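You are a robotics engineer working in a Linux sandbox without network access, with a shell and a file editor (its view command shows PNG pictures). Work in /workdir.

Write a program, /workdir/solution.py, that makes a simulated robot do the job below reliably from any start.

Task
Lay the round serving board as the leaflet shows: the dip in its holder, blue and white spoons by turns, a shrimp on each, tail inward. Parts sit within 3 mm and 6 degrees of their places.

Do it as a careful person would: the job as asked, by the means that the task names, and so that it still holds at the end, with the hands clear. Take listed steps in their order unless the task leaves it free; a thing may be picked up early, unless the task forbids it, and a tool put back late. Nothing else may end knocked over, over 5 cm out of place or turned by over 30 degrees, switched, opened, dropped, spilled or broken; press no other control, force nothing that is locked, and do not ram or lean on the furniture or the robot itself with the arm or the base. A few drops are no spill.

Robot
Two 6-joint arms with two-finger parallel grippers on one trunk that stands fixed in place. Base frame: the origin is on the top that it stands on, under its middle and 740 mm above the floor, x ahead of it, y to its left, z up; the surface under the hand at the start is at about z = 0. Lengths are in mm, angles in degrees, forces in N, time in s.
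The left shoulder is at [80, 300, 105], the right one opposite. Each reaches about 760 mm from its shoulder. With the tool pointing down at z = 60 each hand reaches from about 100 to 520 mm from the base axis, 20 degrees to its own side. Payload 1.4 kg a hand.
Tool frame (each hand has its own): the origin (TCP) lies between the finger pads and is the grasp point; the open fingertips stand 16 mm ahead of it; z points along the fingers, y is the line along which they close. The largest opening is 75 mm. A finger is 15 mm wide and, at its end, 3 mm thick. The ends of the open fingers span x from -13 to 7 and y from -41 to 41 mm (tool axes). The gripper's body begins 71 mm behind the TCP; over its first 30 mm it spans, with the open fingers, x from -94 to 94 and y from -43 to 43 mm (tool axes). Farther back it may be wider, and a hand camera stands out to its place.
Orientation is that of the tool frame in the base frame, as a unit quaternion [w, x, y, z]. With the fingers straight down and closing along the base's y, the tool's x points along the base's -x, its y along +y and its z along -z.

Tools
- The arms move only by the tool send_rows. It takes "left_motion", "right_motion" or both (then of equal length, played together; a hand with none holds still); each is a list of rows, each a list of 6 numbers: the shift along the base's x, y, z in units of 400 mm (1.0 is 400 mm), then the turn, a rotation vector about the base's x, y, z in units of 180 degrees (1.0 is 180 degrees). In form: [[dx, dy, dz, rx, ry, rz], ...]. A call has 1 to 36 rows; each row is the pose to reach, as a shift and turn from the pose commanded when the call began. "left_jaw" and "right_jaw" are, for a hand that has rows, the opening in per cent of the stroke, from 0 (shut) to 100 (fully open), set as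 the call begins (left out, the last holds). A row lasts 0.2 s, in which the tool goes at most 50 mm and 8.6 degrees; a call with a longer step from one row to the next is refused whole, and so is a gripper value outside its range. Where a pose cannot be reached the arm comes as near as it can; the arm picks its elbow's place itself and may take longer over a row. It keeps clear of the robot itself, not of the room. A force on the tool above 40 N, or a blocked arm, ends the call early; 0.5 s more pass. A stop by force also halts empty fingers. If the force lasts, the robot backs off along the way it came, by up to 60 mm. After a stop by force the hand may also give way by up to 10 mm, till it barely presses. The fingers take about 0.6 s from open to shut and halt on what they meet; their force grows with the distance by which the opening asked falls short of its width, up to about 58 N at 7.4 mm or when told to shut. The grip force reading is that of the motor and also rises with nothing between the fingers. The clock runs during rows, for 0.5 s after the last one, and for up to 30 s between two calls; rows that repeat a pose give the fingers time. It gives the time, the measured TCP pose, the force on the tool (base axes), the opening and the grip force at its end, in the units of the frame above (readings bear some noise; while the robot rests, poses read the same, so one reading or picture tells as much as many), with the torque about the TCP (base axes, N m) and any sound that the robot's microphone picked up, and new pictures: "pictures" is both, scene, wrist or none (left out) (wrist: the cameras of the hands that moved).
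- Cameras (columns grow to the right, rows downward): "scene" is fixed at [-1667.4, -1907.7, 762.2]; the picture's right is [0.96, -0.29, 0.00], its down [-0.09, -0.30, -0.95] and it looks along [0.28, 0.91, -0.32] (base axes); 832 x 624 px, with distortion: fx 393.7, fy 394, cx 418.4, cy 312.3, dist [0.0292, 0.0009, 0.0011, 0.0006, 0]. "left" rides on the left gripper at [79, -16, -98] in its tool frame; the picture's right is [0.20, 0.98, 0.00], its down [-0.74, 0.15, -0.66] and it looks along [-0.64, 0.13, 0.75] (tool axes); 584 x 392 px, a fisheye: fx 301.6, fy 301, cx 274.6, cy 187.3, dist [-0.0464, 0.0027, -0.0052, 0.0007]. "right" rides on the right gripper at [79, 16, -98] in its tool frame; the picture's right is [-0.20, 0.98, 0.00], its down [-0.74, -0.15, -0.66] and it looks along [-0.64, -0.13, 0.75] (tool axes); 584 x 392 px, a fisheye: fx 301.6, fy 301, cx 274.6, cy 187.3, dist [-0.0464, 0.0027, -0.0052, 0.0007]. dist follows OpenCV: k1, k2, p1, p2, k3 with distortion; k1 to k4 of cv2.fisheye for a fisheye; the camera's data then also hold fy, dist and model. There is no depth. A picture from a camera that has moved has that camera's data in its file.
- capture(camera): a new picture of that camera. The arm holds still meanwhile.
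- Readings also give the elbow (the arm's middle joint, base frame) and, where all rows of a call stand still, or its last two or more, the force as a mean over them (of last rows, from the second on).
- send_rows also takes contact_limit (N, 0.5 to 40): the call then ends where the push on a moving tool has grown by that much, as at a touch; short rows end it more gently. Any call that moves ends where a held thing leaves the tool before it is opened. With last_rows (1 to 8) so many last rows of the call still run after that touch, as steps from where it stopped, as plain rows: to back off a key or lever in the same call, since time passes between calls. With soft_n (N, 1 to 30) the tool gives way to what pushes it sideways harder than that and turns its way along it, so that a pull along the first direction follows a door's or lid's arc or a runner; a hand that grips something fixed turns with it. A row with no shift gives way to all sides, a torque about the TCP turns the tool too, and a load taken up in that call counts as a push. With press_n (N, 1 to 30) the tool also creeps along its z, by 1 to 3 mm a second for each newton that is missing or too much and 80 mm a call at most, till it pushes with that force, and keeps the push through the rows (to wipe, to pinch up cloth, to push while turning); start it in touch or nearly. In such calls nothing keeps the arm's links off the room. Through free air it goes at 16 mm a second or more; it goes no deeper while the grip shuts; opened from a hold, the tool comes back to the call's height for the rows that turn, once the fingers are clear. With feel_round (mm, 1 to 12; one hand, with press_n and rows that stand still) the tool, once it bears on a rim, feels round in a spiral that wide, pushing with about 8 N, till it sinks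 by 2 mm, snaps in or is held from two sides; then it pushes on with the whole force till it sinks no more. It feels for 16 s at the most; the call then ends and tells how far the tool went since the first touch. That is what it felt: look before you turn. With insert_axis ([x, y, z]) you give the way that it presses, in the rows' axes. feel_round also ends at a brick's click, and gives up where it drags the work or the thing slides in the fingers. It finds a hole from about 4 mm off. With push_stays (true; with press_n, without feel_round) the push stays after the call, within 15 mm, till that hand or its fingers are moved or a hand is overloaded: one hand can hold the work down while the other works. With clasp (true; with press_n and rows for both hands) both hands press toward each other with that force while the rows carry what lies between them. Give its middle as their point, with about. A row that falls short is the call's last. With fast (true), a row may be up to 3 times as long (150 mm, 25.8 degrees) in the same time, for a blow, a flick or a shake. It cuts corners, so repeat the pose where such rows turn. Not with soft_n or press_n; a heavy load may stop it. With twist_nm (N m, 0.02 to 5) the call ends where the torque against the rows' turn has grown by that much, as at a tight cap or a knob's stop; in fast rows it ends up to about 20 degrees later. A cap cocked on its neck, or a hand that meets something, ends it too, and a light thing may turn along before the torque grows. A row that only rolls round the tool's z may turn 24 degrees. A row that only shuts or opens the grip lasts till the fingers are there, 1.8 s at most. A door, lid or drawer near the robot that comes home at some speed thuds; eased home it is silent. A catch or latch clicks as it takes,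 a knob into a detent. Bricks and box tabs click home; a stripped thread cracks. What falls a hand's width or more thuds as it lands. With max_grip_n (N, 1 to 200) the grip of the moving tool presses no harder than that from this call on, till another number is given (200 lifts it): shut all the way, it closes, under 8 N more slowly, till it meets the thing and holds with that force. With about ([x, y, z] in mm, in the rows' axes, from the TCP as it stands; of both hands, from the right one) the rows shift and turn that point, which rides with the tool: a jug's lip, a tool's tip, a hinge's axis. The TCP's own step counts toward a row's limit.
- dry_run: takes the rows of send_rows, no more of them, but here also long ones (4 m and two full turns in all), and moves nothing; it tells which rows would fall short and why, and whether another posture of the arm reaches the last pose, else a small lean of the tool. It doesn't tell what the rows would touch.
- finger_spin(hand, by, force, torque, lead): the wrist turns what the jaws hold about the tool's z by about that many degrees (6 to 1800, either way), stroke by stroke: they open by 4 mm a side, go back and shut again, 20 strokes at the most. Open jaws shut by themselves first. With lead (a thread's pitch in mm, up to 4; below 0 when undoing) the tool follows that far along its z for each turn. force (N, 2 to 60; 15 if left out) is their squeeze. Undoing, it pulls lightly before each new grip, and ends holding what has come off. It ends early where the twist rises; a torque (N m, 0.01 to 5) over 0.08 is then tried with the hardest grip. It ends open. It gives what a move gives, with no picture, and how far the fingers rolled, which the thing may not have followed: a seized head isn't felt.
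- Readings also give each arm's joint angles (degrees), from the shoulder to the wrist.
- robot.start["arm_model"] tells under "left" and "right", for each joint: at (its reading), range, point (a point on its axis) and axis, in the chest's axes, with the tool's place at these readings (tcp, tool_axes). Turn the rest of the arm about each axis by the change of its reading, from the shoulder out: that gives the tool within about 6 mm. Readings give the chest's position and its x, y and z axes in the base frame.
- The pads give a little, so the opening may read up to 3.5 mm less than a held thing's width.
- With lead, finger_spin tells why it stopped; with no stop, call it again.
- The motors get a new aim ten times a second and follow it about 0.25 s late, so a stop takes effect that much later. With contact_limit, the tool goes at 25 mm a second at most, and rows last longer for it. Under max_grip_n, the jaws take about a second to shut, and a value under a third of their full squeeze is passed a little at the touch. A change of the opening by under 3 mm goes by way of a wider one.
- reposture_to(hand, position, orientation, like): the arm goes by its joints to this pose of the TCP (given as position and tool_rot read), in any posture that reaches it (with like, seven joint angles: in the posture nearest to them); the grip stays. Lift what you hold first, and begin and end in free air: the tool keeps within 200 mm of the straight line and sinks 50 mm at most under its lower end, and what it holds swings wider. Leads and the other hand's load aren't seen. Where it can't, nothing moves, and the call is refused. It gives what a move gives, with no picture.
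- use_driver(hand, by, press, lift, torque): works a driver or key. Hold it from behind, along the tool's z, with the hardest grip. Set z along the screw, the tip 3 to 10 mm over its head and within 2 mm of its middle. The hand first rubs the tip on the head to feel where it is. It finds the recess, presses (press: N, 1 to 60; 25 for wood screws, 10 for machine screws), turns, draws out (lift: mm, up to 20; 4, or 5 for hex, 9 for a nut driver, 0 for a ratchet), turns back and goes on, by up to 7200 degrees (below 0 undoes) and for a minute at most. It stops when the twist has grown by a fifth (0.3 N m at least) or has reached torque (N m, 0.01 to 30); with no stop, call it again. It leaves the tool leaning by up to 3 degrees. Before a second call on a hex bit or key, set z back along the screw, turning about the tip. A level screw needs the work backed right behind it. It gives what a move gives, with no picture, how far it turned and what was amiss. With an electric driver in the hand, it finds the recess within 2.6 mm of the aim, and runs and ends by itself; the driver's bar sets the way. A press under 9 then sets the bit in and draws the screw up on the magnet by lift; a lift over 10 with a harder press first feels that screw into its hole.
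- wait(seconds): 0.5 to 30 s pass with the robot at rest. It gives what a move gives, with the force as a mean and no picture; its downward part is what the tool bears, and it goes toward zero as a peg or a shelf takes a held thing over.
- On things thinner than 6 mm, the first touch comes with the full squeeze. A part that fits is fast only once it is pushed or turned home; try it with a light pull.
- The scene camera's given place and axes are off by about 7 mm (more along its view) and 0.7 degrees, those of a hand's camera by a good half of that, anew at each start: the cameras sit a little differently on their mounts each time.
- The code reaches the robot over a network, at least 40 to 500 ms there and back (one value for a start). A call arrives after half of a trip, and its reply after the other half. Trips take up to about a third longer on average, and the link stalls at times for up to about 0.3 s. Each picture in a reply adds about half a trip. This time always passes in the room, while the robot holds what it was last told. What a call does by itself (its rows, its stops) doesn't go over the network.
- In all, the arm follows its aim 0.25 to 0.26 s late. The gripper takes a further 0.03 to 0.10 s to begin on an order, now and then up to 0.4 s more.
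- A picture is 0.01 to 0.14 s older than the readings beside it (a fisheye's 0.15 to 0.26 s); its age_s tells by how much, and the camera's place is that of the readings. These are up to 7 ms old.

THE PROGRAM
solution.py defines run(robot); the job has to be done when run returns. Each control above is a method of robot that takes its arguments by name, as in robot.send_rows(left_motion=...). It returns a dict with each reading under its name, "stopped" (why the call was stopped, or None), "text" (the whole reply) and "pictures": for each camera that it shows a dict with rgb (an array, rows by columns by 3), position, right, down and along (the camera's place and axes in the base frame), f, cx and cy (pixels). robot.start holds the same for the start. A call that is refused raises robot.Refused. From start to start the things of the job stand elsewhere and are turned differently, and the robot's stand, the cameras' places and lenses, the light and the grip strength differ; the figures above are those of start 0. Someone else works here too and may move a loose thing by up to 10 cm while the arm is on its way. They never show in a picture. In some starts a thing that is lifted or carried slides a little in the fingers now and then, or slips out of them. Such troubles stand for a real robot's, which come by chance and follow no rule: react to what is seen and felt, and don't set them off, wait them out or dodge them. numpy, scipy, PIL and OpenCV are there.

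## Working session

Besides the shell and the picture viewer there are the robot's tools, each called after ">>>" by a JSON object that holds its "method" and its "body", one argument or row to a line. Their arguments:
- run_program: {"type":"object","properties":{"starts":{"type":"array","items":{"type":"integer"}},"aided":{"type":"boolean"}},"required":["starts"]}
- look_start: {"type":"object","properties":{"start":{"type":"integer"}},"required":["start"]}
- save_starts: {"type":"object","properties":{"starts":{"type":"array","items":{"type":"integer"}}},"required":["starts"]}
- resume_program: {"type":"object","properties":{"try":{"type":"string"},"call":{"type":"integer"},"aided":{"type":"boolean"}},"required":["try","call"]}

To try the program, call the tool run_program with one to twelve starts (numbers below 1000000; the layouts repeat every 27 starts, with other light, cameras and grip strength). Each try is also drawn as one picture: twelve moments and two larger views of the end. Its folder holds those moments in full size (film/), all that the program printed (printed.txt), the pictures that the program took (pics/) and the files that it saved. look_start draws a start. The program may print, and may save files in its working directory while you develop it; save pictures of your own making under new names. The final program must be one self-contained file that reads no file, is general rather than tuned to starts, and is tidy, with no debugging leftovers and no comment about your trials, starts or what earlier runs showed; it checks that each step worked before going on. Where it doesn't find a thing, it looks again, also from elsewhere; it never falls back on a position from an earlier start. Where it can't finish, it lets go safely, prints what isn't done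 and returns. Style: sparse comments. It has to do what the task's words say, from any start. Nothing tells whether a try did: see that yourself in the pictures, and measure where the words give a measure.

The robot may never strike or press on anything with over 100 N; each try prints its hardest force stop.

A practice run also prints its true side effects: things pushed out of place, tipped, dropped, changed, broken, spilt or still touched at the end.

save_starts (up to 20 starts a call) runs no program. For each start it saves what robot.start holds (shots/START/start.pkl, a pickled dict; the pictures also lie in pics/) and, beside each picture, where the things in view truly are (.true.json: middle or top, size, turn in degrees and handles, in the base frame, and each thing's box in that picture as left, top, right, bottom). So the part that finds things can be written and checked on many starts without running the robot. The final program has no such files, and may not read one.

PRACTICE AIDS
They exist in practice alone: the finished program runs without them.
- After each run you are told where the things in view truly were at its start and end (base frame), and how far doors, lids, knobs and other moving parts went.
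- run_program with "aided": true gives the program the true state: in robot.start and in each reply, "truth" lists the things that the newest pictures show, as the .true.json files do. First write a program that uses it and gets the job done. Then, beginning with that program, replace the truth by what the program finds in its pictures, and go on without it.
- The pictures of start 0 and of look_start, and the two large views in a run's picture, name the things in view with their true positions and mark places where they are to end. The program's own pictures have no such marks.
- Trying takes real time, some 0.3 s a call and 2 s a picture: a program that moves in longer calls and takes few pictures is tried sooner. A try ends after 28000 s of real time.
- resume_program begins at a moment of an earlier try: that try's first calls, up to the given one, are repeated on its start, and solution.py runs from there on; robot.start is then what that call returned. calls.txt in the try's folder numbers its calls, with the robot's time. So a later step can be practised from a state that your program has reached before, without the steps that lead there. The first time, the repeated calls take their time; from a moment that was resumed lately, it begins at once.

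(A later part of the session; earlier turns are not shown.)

```bash
cd /workdir; cat src/80_job.py
```

```text
# The job

NEAR_BOARD = np.array([2, 2, 1.2, .15, .15, .7])
IN_FINGERS = np.array([1, .3, 1, .3, 1, 1])
SPOON_RIM = SEAT_FLOOR + 19.5
LONGEST_DRAW, HOLLOW_PLAY = 40.0, 18.0
# Offsets, along and across the fingers, that are tried where a part stands on a rim.
FEELERS = [(0, 0), (-1.6, 0), (1.6, 0), (0, 1.5), (0, -1.5), (-3.2, 0), (3.2, 0)]


def seat_pose(kind, seat):
    """A part's place, in the frame of the board."""
    if kind in ROUND:
        return shift(z=SEAT_FLOOR + 11 * (kind == "dip"))
    return turn(2, 60 * seat) @ shift(SEAT_RING, 0, SEAT_FLOOR + 23.5 * (kind == "shrimp"))


def tip_height(tool, opening):
    return apply(tool, finger_shape(opening)[0][1] * [[(1, 1, 1)], [(1, -1, 1)]])[..., 2].min()


def miss_of(kind, pose, target):
    if kind in ROUND:
        target = target @ turn(2, yaw_of(pose) - yaw_of(target))
    return between(pose, target)


class Job(Scene):
    def __init__(self, robot):
        super().__init__(robot)
        self.mishaps = (Trouble, robot.Refused, ValueError)
        self.arm, self.posture, self.first_blue = self.arms[0], None, 0
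        self.load = self.held = self.source = self.seat = None
        self.tries, self.draws, self.patience, self.in_doubt = 0, 0, 25, False
        self.missed, self.blanks, self.redone, self.in_the_way, self.drawn = [], [], [], [], np.zeros(3)

    # Planning

    def goal(self, kind, seat):
        return self.board.pose @ seat_pose(kind, seat)

    def vacant(self, kind):
        seats = range(1 if kind in ROUND else 6)
        if "spoon" in kind:
            seats = seats[(self.first_blue + (kind == "white spoon")) % 2::2]
        return [seat for seat in seats if all(part.seat != seat for part in self.of(kind))]

    def loose(self, kind):
        return [part for part in self.of(kind) if part.seat is None]

    def beneath(self, pose):
        return [part for part in self.parts if apart(part.pose, pose) < 15]

    @staticmethod
    def bearer(parts, pose):
        return next((part for part in parts if apart(part.pose, pose) < 15 and part.pose[2, 3] < pose[2, 3] - 5), None)

    def efforts(self, kind, pose, opening, askew=False):
        """The cost of holding a part at this pose, for each arm and grip."""
        space = self.space(*self.beneath(pose))
        grips, awkward = grasps(kind, askew)
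        return np.array([stances(space, arm, kind, pose, grips, opening)[1] for arm in self.arms]) + awkward / 2

    def takes(self, part, askew=False):
        """The cost of taking the part, for each arm and grip. The hand leans with a rolled shrimp."""
        unlike = lean_of(grasps(part.kind, askew)[0]) - np.clip(roll_of(inv(upright(part)) @ part.pose), -28, 28)
        return self.efforts(part.kind, upright(part), gape(part.kind, askew), askew) + (unlike / 16)**2

    def transfers(self, kind, parts, seats):
        """The cost of a transfer in one go, for each part, seat, arm and grip."""
        take = np.array([self.takes(part) for part in parts])
        return take[:, None] + [self.efforts(kind, self.goal(kind, seat), WIDTH[kind] + 8) for seat in seats]

    def choose_colours(self):
        """Picks the seats for the blue spoons."""
        costs = [np.minimum(self.transfers(kind, self.of(kind), range(6)).min((2, 3)), 30)
                 if self.of(kind) else np.zeros((1, 6)) for kind in ("blue spoon", "white spoon")]
        self.first_blue = min((0, 1), key=lambda first: sum(
            cost[linear_sum_assignment(cost)].sum() for cost in (costs[0][:, first::2], costs[1][:, 1 - first::2])))

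    def plan(self, kind):
        """The next part to move and its seat. Parts on the board or close by it come first."""
        parts, seats = self.loose(kind), self.vacant(kind)
        costs = self.transfers(kind, parts, seats).min((2, 3))
        ways = np.array([[apart(part.pose, self.goal(kind, seat)) for seat in seats] for part in parts])
        costs = np.minimum(costs, 30) + np.sqrt(ways) / 5
        i, j = min(zip(*linear_sum_assignment(costs)), key=lambda pair: (
            min(self.off_board(parts[pair[0]]), 0 if kind == "shrimp" else 70), costs[pair]))
        note('plan', kind, parts[i].pose[:3, 3], 'seat', seats[j], costs[i, j])
        return parts[i], seats[j]

    def off_board(self, part):
        return norm((apply(part.pose, part.points) - self.board.middle)[:, :2], axis=1).min() - BOARD_RADIUS

    def choose_grip(self, part, seat):
        """The arm, grip and opening to take the part with: to its seat, or else to a free spot."""
        kind, costs = part.kind, self.transfers(part.kind, [part], [seat])[0, 0]
        if costs.min() < np.inf and self.ready_for(kind):
            a, g = np.unravel_index(costs.argmin(), costs.shape)
            return self.arms[a], grasps(kind)[0][g], gape(kind)
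        for askew in (False, True):
            options = []
            for arm, cost in zip(self.arms, self.takes(part, askew)):
                at = np.argsort(cost)[:min(14, np.isfinite(cost).sum())]
                if len(at):
                    relays = self.relays(part, seat, arm, grasps(kind, askew)[0][at], cost[at], gape(kind))
                    options += [(*relay, arm) for relay in relays]
            if options:
                _, _, grip, arm = min(options, key=lambda option: option[0])
                return arm, grip, gape(kind, askew)
        return None

    def relays(self, part, seat, arm, grips, costs, opening):
        """Free spots where the arm can put the part down, to be taken anew: cost, pose, grip."""
        kind, space = part.kind, self.space(part)
        x, y, heading = np.random.default_rng(0).uniform((30, -480, 0), (540, 480, 360), (6000, 3)).T
        poses = shift(x, y + arm.foot[1, 3], REST_HEIGHT.get(kind, 0)) @ turn(2, heading)
        points = apply(poses, skin(kind)[::12])
        i, j = np.moveaxis(np.round((points - TABLE[0, 0]) / CELL).astype(int), -1, 0)[:2]
        free = cv2.erode(self.bare, np.ones((7, 7)))[i, j].min(1) > .5
        free &= abs(poses[:, 1, 3] - self.board.middle[1]) < WORKPLACE - 110
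        free[free] = space.tree.query(points[free], distance_upper_bound=20)[0].min(1) > 18
        onward = self.efforts(kind, self.goal(kind, seat), WIDTH[kind] + 8) + grasps(kind)[1] / 2
        # A shrimp that has rolled far is turned back one flat side at a time.
        rest, options = turn(0, -36 * np.trunc(lean_of(grips[0]) / 38) * (kind == "shrimp")), []
        rest = shift(z=max(3.5 - tip_height(poses[0] @ rest @ grips[0], opening), 0)) @ rest
        for pose in poses[free][:1200]:
            first = stances(space, arm, kind, pose @ rest, grips, opening)[1] + costs
            if first.min() < np.inf:
                cost = min((stances(space, taker, kind, pose, grasps(kind)[0][put < np.inf], gape(kind))[1]
                            + put[put < np.inf]).min(initial=np.inf) for taker, put in zip(self.arms, onward))
                if cost < np.inf:
                    cost += apart(pose, part.pose) / 300 + max(280 - apart(pose, self.board.pose), 0) / 20
                    options.append((first.min() + cost, pose @ rest, grips[first.argmin()]))
            if len(options) == 20:
                break
        return options

    def elbow_room(self, pose):
        """With the board at this pose: the room that its spoons, and the hand, have to spare at an arm's foot."""
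        arm, kind = self.nearest(pose[:3, 3]), "blue spoon"
        seats, grips = pose @ seat_pose(kind, np.arange(6)), grasps(kind)[0]
        x, y, _ = abs(apply(seats, skin(kind)) - arm.foot[:3, 3]).T
        tools = min(seats, key=lambda seat: apart(seat, arm.foot)) @ grips[grips[:, 2, 2] < -.95]
        hand = Space([], np.zeros((1, 3)), {arm: arm.q}).room(arm, arm.solve(tools), WIDTH[kind] + 8).max()
        return min(np.hypot(x, y).min() - 61, np.hypot(x, np.maximum(y - 72, 0)).min() - 52, hand / 1.5 - 3)

    def cramped(self):
        movable = self.draws < 4 and norm(self.drawn) < LONGEST_DRAW - 7 and not self.board.riders
        return movable and self.elbow_room(self.board.pose) < 0

    def make_room(self):
        """Draws the empty board a little away from an arm's foot, by its middle hollow."""
        board, space = self.board, self.space(self.board)
        arm = self.arm = self.nearest(board.middle)

        def cost(move):
            pose = shift(*move) @ board.pose
            spare = space.tree.query(apply(pose, board.points))[0].min()
            lack = 3 * max(6 - self.elbow_room(pose), 0) + max(12 - spare, 0)
            return norm(self.drawn + move) > LONGEST_DRAW, norm(move) + lack

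        move = min(lathe([(length, 0) for length in range(7, 41, 3)]), key=cost)
        headings = bearing(move[1], move[0]) + np.array([-105, -90, -75, 75, 90, 105])
        tools = shift(*board.pose[:2, 3], SEAT_FLOOR + 1 + FINGERTIP) @ turn(2, headings) @ DOWN
        tool = tools[effort(space, arm, tools, 4, 6).argmin()]
        note('make room', self.elbow_room(board.pose), move, arm.solve(tool), effort(space, arm, tools, 4, 6), board)
        self.travel(arm, arm.solve(raised(arm, tool)), opening=4)
        home, self.in_doubt = board.pose, True
        if agreement(track([self.look(arm)], board, home, NEAR_BOARD), board) > .4:
            tool, way = shift(*(board.pose - home)[:3, 3]) @ tool, unit(move)
            arm.glide(tool)
            for _ in range(32):
                gone = (arm.tool() - tool)[:3, 3] @ way
                left = norm(move) + HOLLOW_PLAY - gone
                note(' left', left, (arm.tool() - tool)[:3, 3], arm.aim - arm.q)
                if left < 2 or abs(arm.aim - arm.q).max() > 22:
                    break
                # The joints yield, so their aims run on by what they lack. A slight lift eases the pull.
                stride, rise = min(left, 9 if gone < HOLLOW_PLAY - 1 else 5), 1.6 * (gone > HOLLOW_PLAY - 4)
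                aim = arm.aim + .8 * (arm.solve(shift(*way[:2] * (gone + stride), rise) @ tool) - arm.q)
                drive({arm: paced(np.linspace(arm.aim, np.clip(aim, JOINT_MIN, JOINT_MAX), 5), .04)})
            move = way * max(gone - HOLLOW_PLAY, 0)
            drive({arm: paced(np.linspace(arm.aim, arm.solve(shift(*move) @ tool), 5), .35)})
            lift(arm)
            board.move(shift(*move) @ home)
        self.follow_board(self.look_at(arm, board.middle, 260, 4))
        self.drawn += (board.pose - home)[:3, 3]
        note(' room', self.elbow_room(board.pose), (board.pose - home)[:3, 3], self.drawn, yaw_of(board.pose), board)
        self.in_doubt = False

    # Taking

    def forget(self, part):
        self.parts.remove(part)
        self.missed.append((part.kind, part.middle * (1, 1, 0) + (0, 0, 15)))
        self.unseat(part)

    def unseat(self, part):
        part.seat, part.hidden_below = None, -np.inf
        if part in self.board.riders:
            self.board.riders.remove(part)

    def look_past(self, part):
        """A view of the part, in which what stands over it is hidden."""
        view = self.look(self.arm)
        for other in self.parts:
            if other.middle[2] > part.middle[2] + 5 and apart(other.pose, part.pose) < 150:
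                view.hide(other)
        return view

    def locate(self, part, home, views):
        """Corrects the pose of a lying part by a new picture."""
        views.append(self.look_past(part))
        before = part.pose
        play = spread(part, 5, 1.5, .2, 4)
        if part.kind == "shrimp":
            track(views[:2], part, home, play + 20 * np.eye(6)[3], (10, 5, 3, 2))
            if abs(roll_of(part.pose) - roll_of(home)) > 5:
                home = part.pose
        score = agreement(track(views, part, home, play, (10, 5, 3, 2)), part)
        if score < .55 and len(views) > 1:
            del views[:-1]
            score = agreement(track(views, part, home, play, (14, 8, 4, 2)), part)
        note(' locate', len(views), score, between(before, part.pose), part)
        # A part that was found again where it seemed to be missing is merely hard to see from here.
        again = sum(apart(home, spot) < 8 for spot in self.blanks)
        if score < max(.4 - .1 * again, .2):
            part.pose = home
            self.blanks.append(home)
            self.forget(part)
            raise (Trouble if again else Astray)(f"the {part.kind} is not where it was")

    def prod(self, part):
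        """Pushes a part that the fingers can't get round toward open ground."""
        space, others, home = self.space(), self.space(part), part.pose
        points, options = apply(home, skin(part.kind)[::3]), []
        middle = np.r_[home[:2, 3], max(points[:, 2].min(), 0) + 6]
        lean, spin = corners((0, -30, 30), range(0, 360, 90)).T
        awkward = abs(lean) / 43 + (spin % 180 == 0) / 2
        for arm, way, back, push in itertools.product(self.arms, ring(1, 1, 0, 24), (26, 34, 42, 50), (6, 18)):
            heading = shift(*middle - back * way) @ turn(2, bearing(way[1], way[0]))
            tools = heading @ turn(1, lean) @ turn(2, spin) @ DOWN @ shift(z=-FINGERTIP)
            ends = shift(*(back + push) * way) @ tools
            costs = effort(space, arm, tools, 2, 6) + effort(others, arm, ends, 2, 6) + awkward
            passed, at = points + np.outer((10, push + 7, push + 22), way)[:, None], costs.argmin()
            room = np.minimum(others.tree.query([*passed, passed[-1] + (0, 0, 25)])[0].min(1), 20).sum()
            astray = max(abs(apart(shift(*push * way) @ home, self.nearest(middle).foot) - 315) - 165, 0)
            options.append((costs[at] + back / 30 - push / 12 + astray / 2 - room / 4, arm, tools[at], ends[at]))
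        cost, arm, tool, end = min(options, key=lambda option: option[0])
        note(' prod', cost, arm.side, tool[:3, 3], end[:3, 3], yaw_of(tool), yaw_of(home))
        if cost == np.inf:
            self.forget(part)
            raise Trouble(f"no hand can take the {part.kind}")
        self.arm, self.posture = arm, arm.solve(tool)
        self.travel(arm, arm.solve(raised(arm, tool)), opening=40)
        self.locate(part, home, [])
        self.forget(part)
        self.in_doubt = bool(self.board.riders)
        arm.set_jaws(2)
        arm.glide(*shift(*(part.pose - home)[:3, 3]) @ [tool, end])
        lift(arm)

    def tackle(self, part, seat):
        self.seat, choice = seat, self.choose_grip(part, seat)
        if choice is None:
            self.prod(part)
        else:
            self.fetch(part, *choice)

    def fetch(self, part, arm, grip, opening):
        kind, self.arm = part.kind, arm
        if kind == "shrimp" and self.bearer(self.parts, part.pose):
            # The fingers stay within and above the spoon's rim.
            grip, opening = shift(z=1) @ grip, opening - 7
        tool = stances(self.space(*self.beneath(part.pose)), arm, kind, upright(part), grip[None], opening)[0][0]
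        home = tool @ inv(grip) if kind in ROUND else part.pose
        views, self.posture = [], arm.solve(tool)
        note(' fetch', arm.side, Rotation.from_matrix((grip @ DOWN)[:3, :3]).as_euler('ZXY', degrees=True), arm.solve(tool))
< truncated lines 280-330 >
...th in range(8, 41, 8)], count=12)], key=cost)
        if step.any():
            note(' draw out', step, cost(np.zeros(3)), cost(step))
            arm.glide(raised(arm, tool, 9), shift(*step) @ raised(arm, tool, 9))
            self.source = shift(*step) @ tool

    def check_grip(self):
        if self.arm.opening < WIDTH[self.load.kind] / 2:
            part, self.load = self.load, None
            part.pose = self.arm.tool() @ self.held
            self.forget(part)
            self.in_doubt = bool(self.board.riders)
            raise Astray(f"the {part.kind} is not in the fingers")

    def gauge(self):
        """Measures the part in the fingers. Returns the view of all else."""
        part, view = self.load, self.look(self.arm)
        self.check_grip()
        part.pose = expected = view.tool @ self.held
        steady = agreement(view.sights([part], 2), part)

        def fit(sag, swing):
            part.pose = shift(z=-sag) @ view.tool @ shift(z=8) @ turn(1, swing) @ shift(z=-8) @ self.held
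            sights = adjust([view], {part: spread(part, 1.5, 2.5, 5, 1.5) * IN_FINGERS}, (10, 5, 3, 2), slack=RIGID)
            return sum(s.quality * s.share for s in sights), agreement(sights, part), inv(view.tool) @ part.pose

        _, score, held = fit(0, 0)
        enough = max(steady + .15, .5)
        if max(score, steady) < .5:
            fits = [fit(sag, swing) for sag in (0, 5) for swing in range(-60, 61, 10)]
            (_, score, held), enough = max(fits, key=lambda fit: fit[0]), max(steady + .2, .65)
        note(' gauge', self.arm.opening, steady, score, 'TAKEN' * bool(score > enough), between(expected, view.tool @ held))
        if score > enough:
            self.held = held
        part.pose = view.tool @ self.held
        view.hide(part)
        return view

    # Setting down

    def carry(self, tool):
        """Takes the load to above this pose of the tool."""
        arm, self.posture = self.arm, self.arm.solve(tool)
        self.travel(arm, arm.solve(raised(arm, tool)), [self.load], apply(self.held, skin(self.load.kind)[::10]))

    def put_back(self):
        """Sets the load down where it was taken or, if there is no way there, below where it is."""
        arm, part = self.arm, self.load
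        note(' put back')
        with contextlib.suppress(*self.mishaps):
            self.carry(self.source)
        below, points = self.space(part).tree, apply(arm.tool() @ self.held, skin(part.kind))
        drops = np.arange(0, max(points[:, 2].min(), 1))
        drop = next((drop for drop in drops if below.query(points - (0, 0, drop))[0].min() < 2), drops[-1])
        with contextlib.suppress(*self.mishaps):
            arm.glide(shift(z=-drop) @ arm.tool())
        part.pose = arm.tool() @ self.held
        self.forget(part)
        self.release()

    def deliver(self):
        """Takes the load to its seat or, where this grip won't do for that, to a free spot."""
        arm, part, seat = self.arm, self.load, self.seat
        kind, grip = part.kind, inv(self.held)[None]
        target = self.goal(kind, seat)
        tool, cost = stances(self.space(part, *self.beneath(target)), arm, kind, target, grip, arm.opening + 4)
        self.tries += 1
        if self.in_doubt or self.tries > 5:
            return self.put_back()
        rolled = kind == "shrimp" and abs(lean_of(grip[0])) > 19
        if cost[0] == np.inf or rolled or arm.opening > WIDTH[kind] + 2 or self.tries > 3 or not self.ready_for(kind):
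            relays = self.relays(part, seat, arm, grip, 0, arm.opening + 4)
            if not relays:
                return self.put_back()
            seat, target = None, min(relays, key=lambda relay: relay[0])[1]
            tool, _ = stances(self.space(part), arm, kind, target, grip, arm.opening + 4)
        note(' deliver', seat, target[:3, 3], arm.solve(tool[0]))
        self.carry(tool[0])
        # The arm's own errors at this posture are put on a copy of the board.
        board, views = copy.deepcopy(self.board), []
        place = inv(board.pose) @ target
        support = self.bearer(board.riders, target)
        board.riders = [thing for thing in board.riders if thing is support or apart(thing.pose, target) > 15]

        def miss(share=1.0):
            views.append(self.gauge())
            if seat is not None:
                sights = track(views, board, self.board.pose, NEAR_BOARD)
                note('  board', agreement(sights, board), agreement(sights, *board.riders), [(round(float(s.share), 2), round(float(s.quality), 2)) for s in sights if s.thing is support], between(self.board.pose, board.pose), (part, board))
                gone = [s for s in sights if s.thing is support and s.share > .25 and s.quality < .45]
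                if len(views) == 1 and (gone or agreement(sights, board, *board.riders) < .25):
                    self.in_doubt = True
                    raise Trouble("the board is not as it was")
            aim = board.pose @ place
            if support is not None:
                aim = shift(*share * (support.pose - aim)[:2, 3]) @ aim
            if kind == "shrimp" and seat is not None:
                # The fingers open above the spoon's rim, lest they jam in its bowl.
                aim = shift(z=max(.8, SPOON_RIM + 4 - tip_height(place @ inv(self.held), arm.opening + 4))) @ aim
            return miss_of(kind, part.pose, aim)

        try:
            self.lower(miss, 0 if seat is None else DEPTH[kind], 6 if seat is None else 1)
        finally:
            part.hidden_below = -np.inf
        part.pose = level(part.pose, target[2, 3]) @ turn(0, roll_of(target))
        self.release()
        if seat is not None:
            part.hidden_below = place[2, 3] + DEPTH[kind] if DEPTH[kind] else -np.inf
            view = self.look(arm)
            seen = copy.deepcopy(view.free)
            view.hide(part)
            track(views[:1] + [view], board, self.board.pose, NEAR_BOARD)
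            view.free, view.slack = seen, np.zeros(6)
            view.update()
            part.pose = board.pose @ level(inv(board.pose) @ part.pose, place[2, 3])
            score = agreement(adjust([view], {part: spread(part, 1, .3, .3, 3)}, (6, 3, 2), slack=RIGID), part)
            note(' set', score, miss_of(kind, board.pose @ place, part.pose), (part, board))
            part.pose, part.seat = self.board.pose @ inv(board.pose) @ part.pose, seat
            self.board.riders.append(part)
            self.in_doubt = score < .55

    def lower(self, miss, depth, ease):
        """Lines the load up above its hollow and lowers it in short steps, measuring after each."""
        arm, part = self.arm, self.load
        for number, (along, across) in enumerate(FEELERS):
            offset = np.r_[arm.tool()[:2, :2] @ (along, across), 0, 0, 0, 0]
            step = miss()
            floor = part.pose[2, 3] + step[2]
            part.hidden_below = floor + depth if depth else -np.inf
            arm.glide(nudge(part.pose, step + offset + np.eye(6)[2] * (depth + 5)) @ inv(self.held))
            asked = last = np.inf
            for attempt in range(18):
                step = miss(np.interp(last, (6, 16), (.4, 1))) + offset
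                aside, height = norm(step[:2]), -step[2]
                note('  miss', step)
                if aside > 10 or norm(step[3:]) > 8:
                    raise Astray(f"the {part.kind} has slid in the fingers")
                stalled = asked < -1 and last - height < -asked / 4
                error = max(aside / .7, abs(step[5]) / 1.2) / (ease + (attempt / 10)**2)
                sunk = height < 3.2 + min(number / 2, 1.3) * (norm(step[3:5]) < 3)
                if (height < 1.2 or stalled and sunk) and error < (2 if depth else 1):
                    return
                if stalled and not sunk and depth:
                    break
                if error > 1.3 and height > depth - 1 and depth:
                    step[2] += depth + 2
                step[2] = max(step[2], -7)
                asked, last = step[2], height
                arm.correct(self.held, step)
            else:
                if sunk:
                    return
                break
        raise Trouble(f"the {part.kind} does not go into its place")

    def release(self):
        arm, self.load = self.arm, None
        width = arm.opening
        arm.set_jaws(width + 7)
        if arm.opening < width + 4.5:
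            note(' jam', arm.opening)
            arm.set_jaws((arm.opening + width) / 2)
            arm.glide(raised(arm, arm.tool(), 5))
        arm.set_jaws(width + 16)
        lift(arm)

    # Checking

    def fault(self, part):
        """How badly a seated part lies; over 1, it is laid anew."""
        goal, centre = self.goal(part.kind, part.seat), inv(part.pose) @ np.r_[part.middle, 1]
        miss = miss_of(part.kind, goal @ shift(centre[0]), part.pose @ shift(centre[0]))
        if part.kind in ROUND:
            return norm(miss[:2]) / 4
        laden = "spoon" in part.kind and len(self.beneath(part.pose)) > 1
        return max(norm(miss[:2]) / (2.6 if laden else 2.2), abs(miss[5]) / 4.2)

    def inspect(self):
        """Looks at the board from several sides. Parts that sit badly count as loose again."""
        board, home = self.board, self.board.pose
        arm = min(self.arms, key=lambda arm: apart(arm.foot, home) - 120 * (arm is self.arm))
        views = self.look_at(arm, board.middle, 230, 4)
        score = try_out(views, board, lying(board), (8, 4, 2))
        note('inspect board', score, between(home, board.pose))
        if score < .5:
            return self.follow_board(views)
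        if abs(between(home, board.pose)[5]) < 1.2:
            # Covered hollows tell little of how the board is turned.
            board.move(shift(*board.pose[:2, 3]) @ turn(2, yaw_of(home)))
        for part in board.riders:
            if sum(view.clearness(part.middle, 40) for view in views) < .6:
                views += self.look_at(self.nearest(part.middle), part.middle, 210, 2)
        still, reaches = np.r_[NEAR_BOARD[:5], .15], (8, 5, 3, 2)
        seated = adjust(views, {board: still} | {part: spread(part, 3, .3, .5, 5) for part in board.riders}, reaches)
        twin = copy.deepcopy(board)
        free = adjust(views, {twin: still} | {part: spread(part, 3, 3, 6, 5) for part in twin.riders}, reaches)
        grades = [(part, agreement(seated, part), agreement(free, other), inv(twin.pose) @ other.pose)
                  for part, other in zip(board.riders, twin.riders)]
        board.move(level(board.pose, 0))
        self.in_doubt = False
        for part, score, free_score, free_pose in sorted(grades, key=lambda grade: grade[0].pose[2, 3]):
            height = seat_pose(part.kind, part.seat)[2, 3]
            part.pose = level(part.pose, height)
            fault = self.fault(part)
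            askew = tilt_of(free_pose) > 5 or free_pose[2, 3] > height + 2.5
            if askew and free_score > score + (-.02 if part.kind == "shrimp" else .08):
                part.pose, fault = board.pose @ free_pose, max(1.4, tilt_of(free_pose) / 6)
            note('inspect', part.kind, part.seat, score, free_score, 'free', free_pose[2, 3] - height, tilt_of(free_pose), 'fault', fault, -miss_of(part.kind, inv(self.goal(part.kind, part.seat)) @ part.pose, np.eye(4))[[0, 1, 5]], (part, board))
            bearer = self.bearer(self.parts, part.pose)
            if max(score, free_score) < (.6 if part.kind == "shrimp" else .45):
                self.forget(part)
            elif bearer and bearer.seat is None:
                # It rides along when its bearer is laid anew, and is judged after that.
                part.pose = self.goal(part.kind, part.seat)
            elif fault > 1 + .15 * self.redone.count((part.kind, part.seat)):
                self.redone.append((part.kind, part.seat))
                self.unseat(part)

    def back_off(self):
        for arm in self.arms:
            if arm.tool()[2, 3] < 100:
                with contextlib.suppress(*self.mishaps):
                    if self.load is None and arm.opening < 15:
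                        arm.set_jaws(30)
                    lift(arm)

    def due(self):
        return next((kind for kind in PARTS if self.vacant(kind)), None)

    def ready_for(self, kind):
        return kind == self.due() and not self.cramped()

    def step(self):
        kind, self.posture = self.due(), None
        if self.load is not None:
            self.check_grip()
            self.deliver()
            self.in_doubt |= self.due() != kind
        elif self.in_doubt:
            self.inspect()
        elif self.missed:
            self.search(*self.missed.pop(), [])
        elif self.in_the_way:
            part = self.in_the_way.pop()
            if part in self.parts:
                seat = min(self.vacant(part.kind), key=lambda seat: apart(self.goal(part.kind, seat), part.pose))
                self.tackle(part, seat)
        elif self.cramped():
            self.draws += 1
            self.make_room()
        elif self.loose(kind):
            if kind == "blue spoon" and not any("spoon" in part.kind for part in self.board.riders):
                self.choose_colours()
            self.tackle(*self.plan(kind))
        else:
            self.search(kind, self.board.middle, [])
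            if not self.loose(kind):
                self.patience -= 6
                raise Astray(f"a {kind} is not to be seen")

    def work(self):
        self.survey()
        # What the spoons' handles would overhang, or the board be drawn against, is moved aside first.
        self.in_the_way = [part for part in self.parts
                           if self.off_board(part) < 45 and (part.kind == "shrimp" or self.cramped())]
        while self.patience > 0 and (self.in_doubt or self.due()):
            self.patience -= .1
            try:
                self.step()
            except self.mishaps as trouble:
                note('TROUBLE', repr(trouble))
                self.patience -= 1
                if self.posture is not None and not isinstance(trouble, Astray):
                    self.arm.snags.append(self.posture)
                self.back_off()

    def finish(self):
        if self.load is not None:
            with contextlib.suppress(*self.mishaps):
                self.put_back()
        self.back_off()
        with contextlib.suppress(*self.mishaps):
            self.travel(self.arm, parked(self.arm), opening=STROKE)
        for kind in PARTS:
            if self.vacant(kind):
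                print(f"Not done: {len(self.vacant(kind))} x {kind} not in place.")
        if self.in_doubt:
            print("Not done: the last check of the board.")


def run(robot):
    job = Job(robot)
    try:
        job.work()
    except job.mishaps as trouble:
        print(f"Stopped: {trouble}.")
    finally:
        job.finish()
```

```bash
cd /workdir; sed -n 278,332p src/80_job.py; cat src/70_scene.py
```

```text
        views, self.posture = [], arm.solve(tool)
        note(' fetch', arm.side, Rotation.from_matrix((grip @ DOWN)[:3, :3]).as_euler('ZXY', degrees=True), arm.solve(tool))
        self.travel(arm, arm.solve(raised(arm, tool)), opening=opening)
        self.locate(part, home, views)
        if kind == "shrimp":
            twin = copy.copy(part)
            if turn_over(views, twin) > .7 and norm(between(home, twin.pose)[3:]) > 25:
                part.pose = twin.pose
                raise Astray("the shrimp has turned over")
        for rise, tolerance in ((25, (3.5, 3.5, 8, 4)), (0, (2, 1.1 if kind == "shrimp" else 2, 1.3, 2.5))):
            arm.glide(raised(arm, upright(part) @ grip, rise))
            lowest = np.inf
            for attempt in itertools.count():
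                self.locate(part, home, views)
                miss = between(arm.tool() @ inv(grip), raised(arm, upright(part) @ grip, rise) @ inv(grip))
                note('  miss', rise, miss)
                errors = np.abs([norm(miss[:2]), miss[:3] @ tool[:3, 1], miss[2], norm(miss[3:])]) / tolerance
                if (errors < 1 + attempt / 7 * np.array([1, 2, attempt / 2, 1])).all():
                    break
                lowest = min(lowest, -miss[2])
                if attempt == 7 or attempt == 3 and lowest > 3 * tolerance[2] + 1:
                    arm.snags += [self.posture] * (2 if attempt == 3 else 0)
                    self.forget(part)
                    raise Trouble(f"the fingers do not get to the {kind}")
                arm.correct(inv(grip), miss)
        arm.set_jaws(0, max_grip_n=4.5 if kind == "shrimp" else 20)
        self.unseat(part)
        self.load, self.held, self.source, self.tries = part, inv(arm.tool()) @ part.pose, arm.tool(), 0
        view = self.look_past(part)
        play = np.r_[.7, spread(part, 3, .3, .7, 4)[1:]]
        sights = adjust([view], {part: play}, (10, 5, 3, 2), slack=RIGID)
        self.held = inv(view.tool) @ part.pose
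        note(' closed', arm.opening, agreement(sights, part), between(np.eye(4), grip @ self.held), part)
        self.check_grip()
        self.draw_out()
        lift(arm, DEPTH[kind])
        self.gauge()

    def draw_out(self):
        """Draws the load aside if something overhangs it."""
        arm, part, tool = self.arm, self.load, self.arm.tool()
        space, load = self.space(*self.beneath(part.pose)), apply(self.held, skin(part.kind)[::3])

        def cost(step):
            way = np.vstack([np.linspace((0, 0, 0), step, 4) + (0, 0, 9), step + np.outer(range(14, 58, 6), (0, 0, 1))])
            poses = np.array([shift(*spot[:2]) @ raised(arm, tool, spot[2]) for spot in way])
            spare = np.minimum(space.tree.query(apply(poses, load))[0].min(1) - 7,
                               space.room(arm, arm.solve(poses), arm.opening) - 2)
            return norm(step) / 2 + 10 * step.any() + (np.minimum(spare, 0)**2).sum()

        step = np.zeros(3)
        if cost(step) > 14:
            step = min([step, *lathe([(length, 0) for length in range(8, 41, 8)], count=12)], key=cost)
        if step.any():
            note(' draw out', step, cost(np.zeros(3)), cost(step))
# Getting to know the table

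SWEEP = np.array([
    (0, -25, 22, 83, 0, 0), (-35, -25, 30, 80, 0, 15), (-70, -22, 22, 83, 10, 0),
    (-100, -25, 30, 83, 0, 0), (-60, 8, -12, 83, -10, -20), (-22, 10, -15, 80, 12, 15),
    (22, 10, -15, 80, -12, -15), (60, 8, -12, 83, 10, 20), (100, -25, 30, 83, 0, 0),
    (70, -22, 22, 83, -10, 0), (35, -25, 30, 80, 0, -15)])
FOUND = .62
# What lies farther to the side of the board belongs to other jobs.
WORKPLACE = 660.0


class Scene:
    def __init__(self, robot):
        self.arms = [Arm(robot, side) for side in ("left", "right")]
        self.board, self.parts, self.leaflets = None, [], []
        self.bare, self.clutter = np.ones(TABLE.shape[:2]), np.zeros((1, 3))

    def of(self, kind):
        return [part for part in self.parts if part.kind == kind]

    def things(self):
        return [thing for thing in [self.board, *self.parts, *self.leaflets] if thing is not None]

    def space(self, *without):
        things = [thing for thing in self.things() if thing not in without]
        return Space(things, self.clutter, {arm: parked(arm) for arm in self.arms})

    def travel(self, arm, goal, without=(), load=None, opening=None):
        space = self.space(*without)
        for other in self.arms:
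            if other is not arm and abs(other.aim - parked(other)).max() > 3:
                drive({other: paced(space.route(other, parked(other)))})
        drive({arm: paced(space.route(arm, goal, load), 1 if load is None else .8)}, opening)

    def look(self, arm):
        reply = drive({arm: [arm.aim]}, pictures="wrist")
        view = View(arm, reply["pictures"][arm.side])
        view.mask(self.blocking(arm))
        return view

    def blocking(self, arm):
        other = self.arms[arm is self.arms[0]]
        return [(POLE[:, :3], POLE[:, 3]), *other.balls(other.q, other.opening)]

    def nearest(self, place):
        return min(self.arms, key=lambda arm: norm(arm.foot[:3, 3] - place))

    def look_at(self, arm, place, distance, count):
        views = []
        for posture in vantages(self.space(), arm, place, distance, count):
            with contextlib.suppress(Trouble):
                self.travel(arm, posture, opening=STROKE)
                views.append(self.look(arm))
        return views

    def sweep(self):
        """Looks round with both arms; learns each camera's grey and its place on the hand."""
        views, blocking = [], []
        for posture in SWEEP:
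            paths = {arm: [*paced(np.linspace(arm.aim, posture, 40)), posture, posture] for arm in self.arms}
            with contextlib.suppress(Trouble):
                reply = drive(paths, STROKE, pictures="wrist")
                views += [View(arm, reply["pictures"][arm.side]) for arm in self.arms]
                blocking += [self.blocking(arm) for arm in self.arms]
        drive({arm: paced(np.linspace(arm.aim, parked(arm), 40)) for arm in self.arms})
        for arm in self.arms:
            learn_camera([view for view in views if view.arm is arm])
        for view, balls in zip(views, blocking):
            view.update()
            view.mask(balls)
        return views

    def follow_board(self, views):
        """Finds the board, with what is on it, where it has been moved to."""
        board = self.board

        def fit(pose, view):
            board.move(pose)
            return agreement(view.sights([board, *board.riders], 2), board, *board.riders)

        for _ in self.roam(views, board.middle, .5):
            for place in patches(views, TABLE, "board")[:2]:
                disc = Thing("disc", shift(*place), board.shape)
                try_out(views, disc, lying(disc), (30, 16, 8, 4))
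                view = max(views, key=lambda view: view.clearness(disc.middle, BOARD_RADIUS))
                board.move(max(disc.pose @ turn(2, np.arange(0, 360, 2)), key=lambda pose: fit(pose, view)))
                if try_out(views, board, lying(board)) > FOUND:
                    return
        raise Astray("the board is not to be seen")

    def chart(self, views):
        """Maps the bare table, the leaflets, and all that is neither bare nor known."""
        self.bare = top_view(views, TABLE, "table", 0)[1]
        self.leaflets = [leaflet for leaflet in find_leaflets(self.bare, views) if not any(
            (abs(apply(inv(leaflet.pose), [part.middle])[0, :2] - (95, 0)) < (95, 190)).all() for part in self.parts)]
        strange = TABLE[::3, ::3][cv2.erode(cv2.blur(self.bare, (5, 5)), np.ones((7, 7)))[::3, ::3] < .2]
        strange = strange[(strange[:, 0] > 170) | (abs(strange[:, 1]) > 450) & (strange[:, 0] > 60)]
        for thing in self.things():
            # The tray lies round the shrimps and is low.
            margin = {"shrimp": 190, "leaflet": 70}.get(thing.kind, 50)
            strange = strange[cKDTree(apply(thing.pose, skin(thing.kind))[:, :2]).query(strange[:, :2])[0] > margin]
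        self.clutter = np.vstack([strange + (0, 0, height) for height in (15, 40, 65, 90, 110)])

    def take_bearings(self):
        """Finds the board and calibrates the arms on it. Returns the views and how well they agree."""
        for arm in self.arms:
            arm.cal = CAL_MEAN.copy()
        views = self.sweep()
        self.chart(views)
        for _ in self.roam(views, np.array([300.0, 0, 0]), 2):
            pose = spot_board(views)
            if pose is not None:
                break
        else:
            raise Trouble("the board is not to be seen")
        self.board = Thing("board", pose)
        for arm in self.arms:
            views += self.look_at(arm, self.board.middle, np.clip(apart(arm.foot, pose) - 440, 260, 320), 8)
        return views, calibrate(views, self.board, self.arms)

    def survey(self):
        views, score = self.take_bearings()
        note('bearings', score)
        if score < .75:
            self.travel(self.arms[1], parked(self.arms[1]))
            views, score = self.take_bearings()
        for _ in range(2):
            for kind in PARTS:
                self.find(views, kind)
            adjust(views, {t: lying(t) for t in [self.board, *self.parts]}, arms=self.arms)
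        self.chart(views)
        for kind in PARTS:
            if len(self.of(kind)) < PARTS[kind]:
                self.search(kind, np.mean([t.middle for t in self.of(kind) or [self.board]], 0), views)
        adjust(views, {t: lying(t) for t in [self.board, *self.parts]}, (3, 2), self.arms)
        self.chart(views)
        note('survey', self, views)

    def find(self, views, kind):
        """Adds the parts of this kind that the views show. Returns places worth a closer look."""
        doubtful = []
        if len(self.of(kind)) == PARTS[kind] or not views:
            return doubtful
        on_board = norm(TABLE - self.board.pose[:3, 3], axis=2, keepdims=True) < BOARD_RADIUS
        places = patches(views, TABLE + on_board * (0, 0, BOARD_TOP), kind)
        for place in places[abs(places[:, 1] - self.board.middle[1]) < WORKPLACE][:25]:
            if any(norm(part.pose[:2, 3] - place[:2]) < 18 for part in self.of(kind)):
                continue
            thing, score = recognise(views, kind, place)
            if score < .35 or any(apart(part.pose, thing.pose) < 22 for part in self.of(kind)):
                continue
            if score < FOUND + .2 * all(view.clearness(place, 30) < .35 for view in views):
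                doubtful.append((-score, *thing.middle))
                continue
            self.parts.append(thing)
            if len(self.of(kind)) == PARTS[kind]:
                break
        return [np.array(entry[1:]) for entry in sorted(doubtful)]

    def roam(self, views, around, enough, hints=()):
        """Adds views of the hinted places, then of all that are not yet seen well, nearest first."""
        grid = corners(np.arange(20, 600, 140), np.arange(-840, 841, 140), [15])
        grid = sorted(grid, key=lambda place: norm(place - around))
        visited = []
        while True:
            yield
            unseen = (p for p in grid if max((view.clearness(p, 70) for view in views), default=0) < enough)
            place = next((p for p in itertools.chain(hints, unseen) if all(norm(p - v) > 30 for v in visited)), None)
            if place is None or len(visited) > 30:
                return
            visited.append(place)
            arm = self.nearest(place)
            if norm(arm.foot[:2, 3] - place[:2]) < 680:
                views += self.look_at(arm, place, 220, 2)

    def search(self, kind, around, views):
        hints = [] if views else [around]
        for _ in self.roam(views, around, .3, hints):
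            hints[:] = self.find(views, kind)[:2] or hints
            if len(self.of(kind)) == PARTS[kind]:
                return


def learn_camera(views):
    arm = views[0].arm
    pixels = np.vstack([view.rgb[10:150:6, 120:430:6].reshape(-1, 3) for view in views])
    grey = np.percentile(pixels, 30, axis=0)
    for bounds in [((-.9, -.2, -.25), (.4, .16, .2), (.1, .1, .1))] * 2 + [COLOURS["table"]]:
        grey = np.median(pixels[likeness(tones(pixels / grey), np.array(bounds)) > .5], 0)
    arm.grey = grey.astype(np.float32)
    mean = copy.copy(views[0])
    mean.rgb = np.mean([view.rgb for view in views], 0)
    mean.free = mean.free * (np.arange(len(mean.free)) < 270)[:, None]
    fingers = Thing("hand", mean.tool, finger_shape(STROKE))
    adjust([mean], {fingers: np.array([8, 8, 8, .3, .3, .3])}, (24, 12, 6, 3, 2, 2), slack=RIGID)
    arm.mount = inv(fingers.pose) @ mean.pose


def calibrate(views, board, arms):
    """Calibrates the arms on the board: roughly by its pose in each view, then by its edges."""
    poses = [(view, board_in(view, [board.pose])) for view in views if view.shows(board)]
    poses = [(view, inv(view.pose) @ pose) for view, pose in poses if pose is not None]

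    def unpack(x):
        return dict(zip(arms, CAL_MEAN + x[3:].reshape(2, -1) * CAL_SPREAD)), nudge(board.pose, [*x[:2], 0, 0, 0, x[2]])

    def misses(x):
        cal, pose = unpack(x)
        return np.concatenate([x[3:]] + [
            between(pose, v.arm.tool(v.q, cal[v.arm]) @ v.arm.camera_mount(cal[v.arm]) @ seen) / (2, 2, 2, 1, 1, 1)
            for v, seen in poses])

    cal, board.pose = unpack(least_squares(misses, np.zeros(3 + 2 * len(CAL_MEAN)), loss="soft_l1", max_nfev=15).x)
    for arm in arms:
        arm.cal = cal[arm]
    for view in views:
        view.update()
    sights = adjust(views, {board: lying(board)}, (8, 4, 2), arms)
    return min(agreement([sight for sight in sights if sight.view.arm is arm], board) for arm in arms)
```

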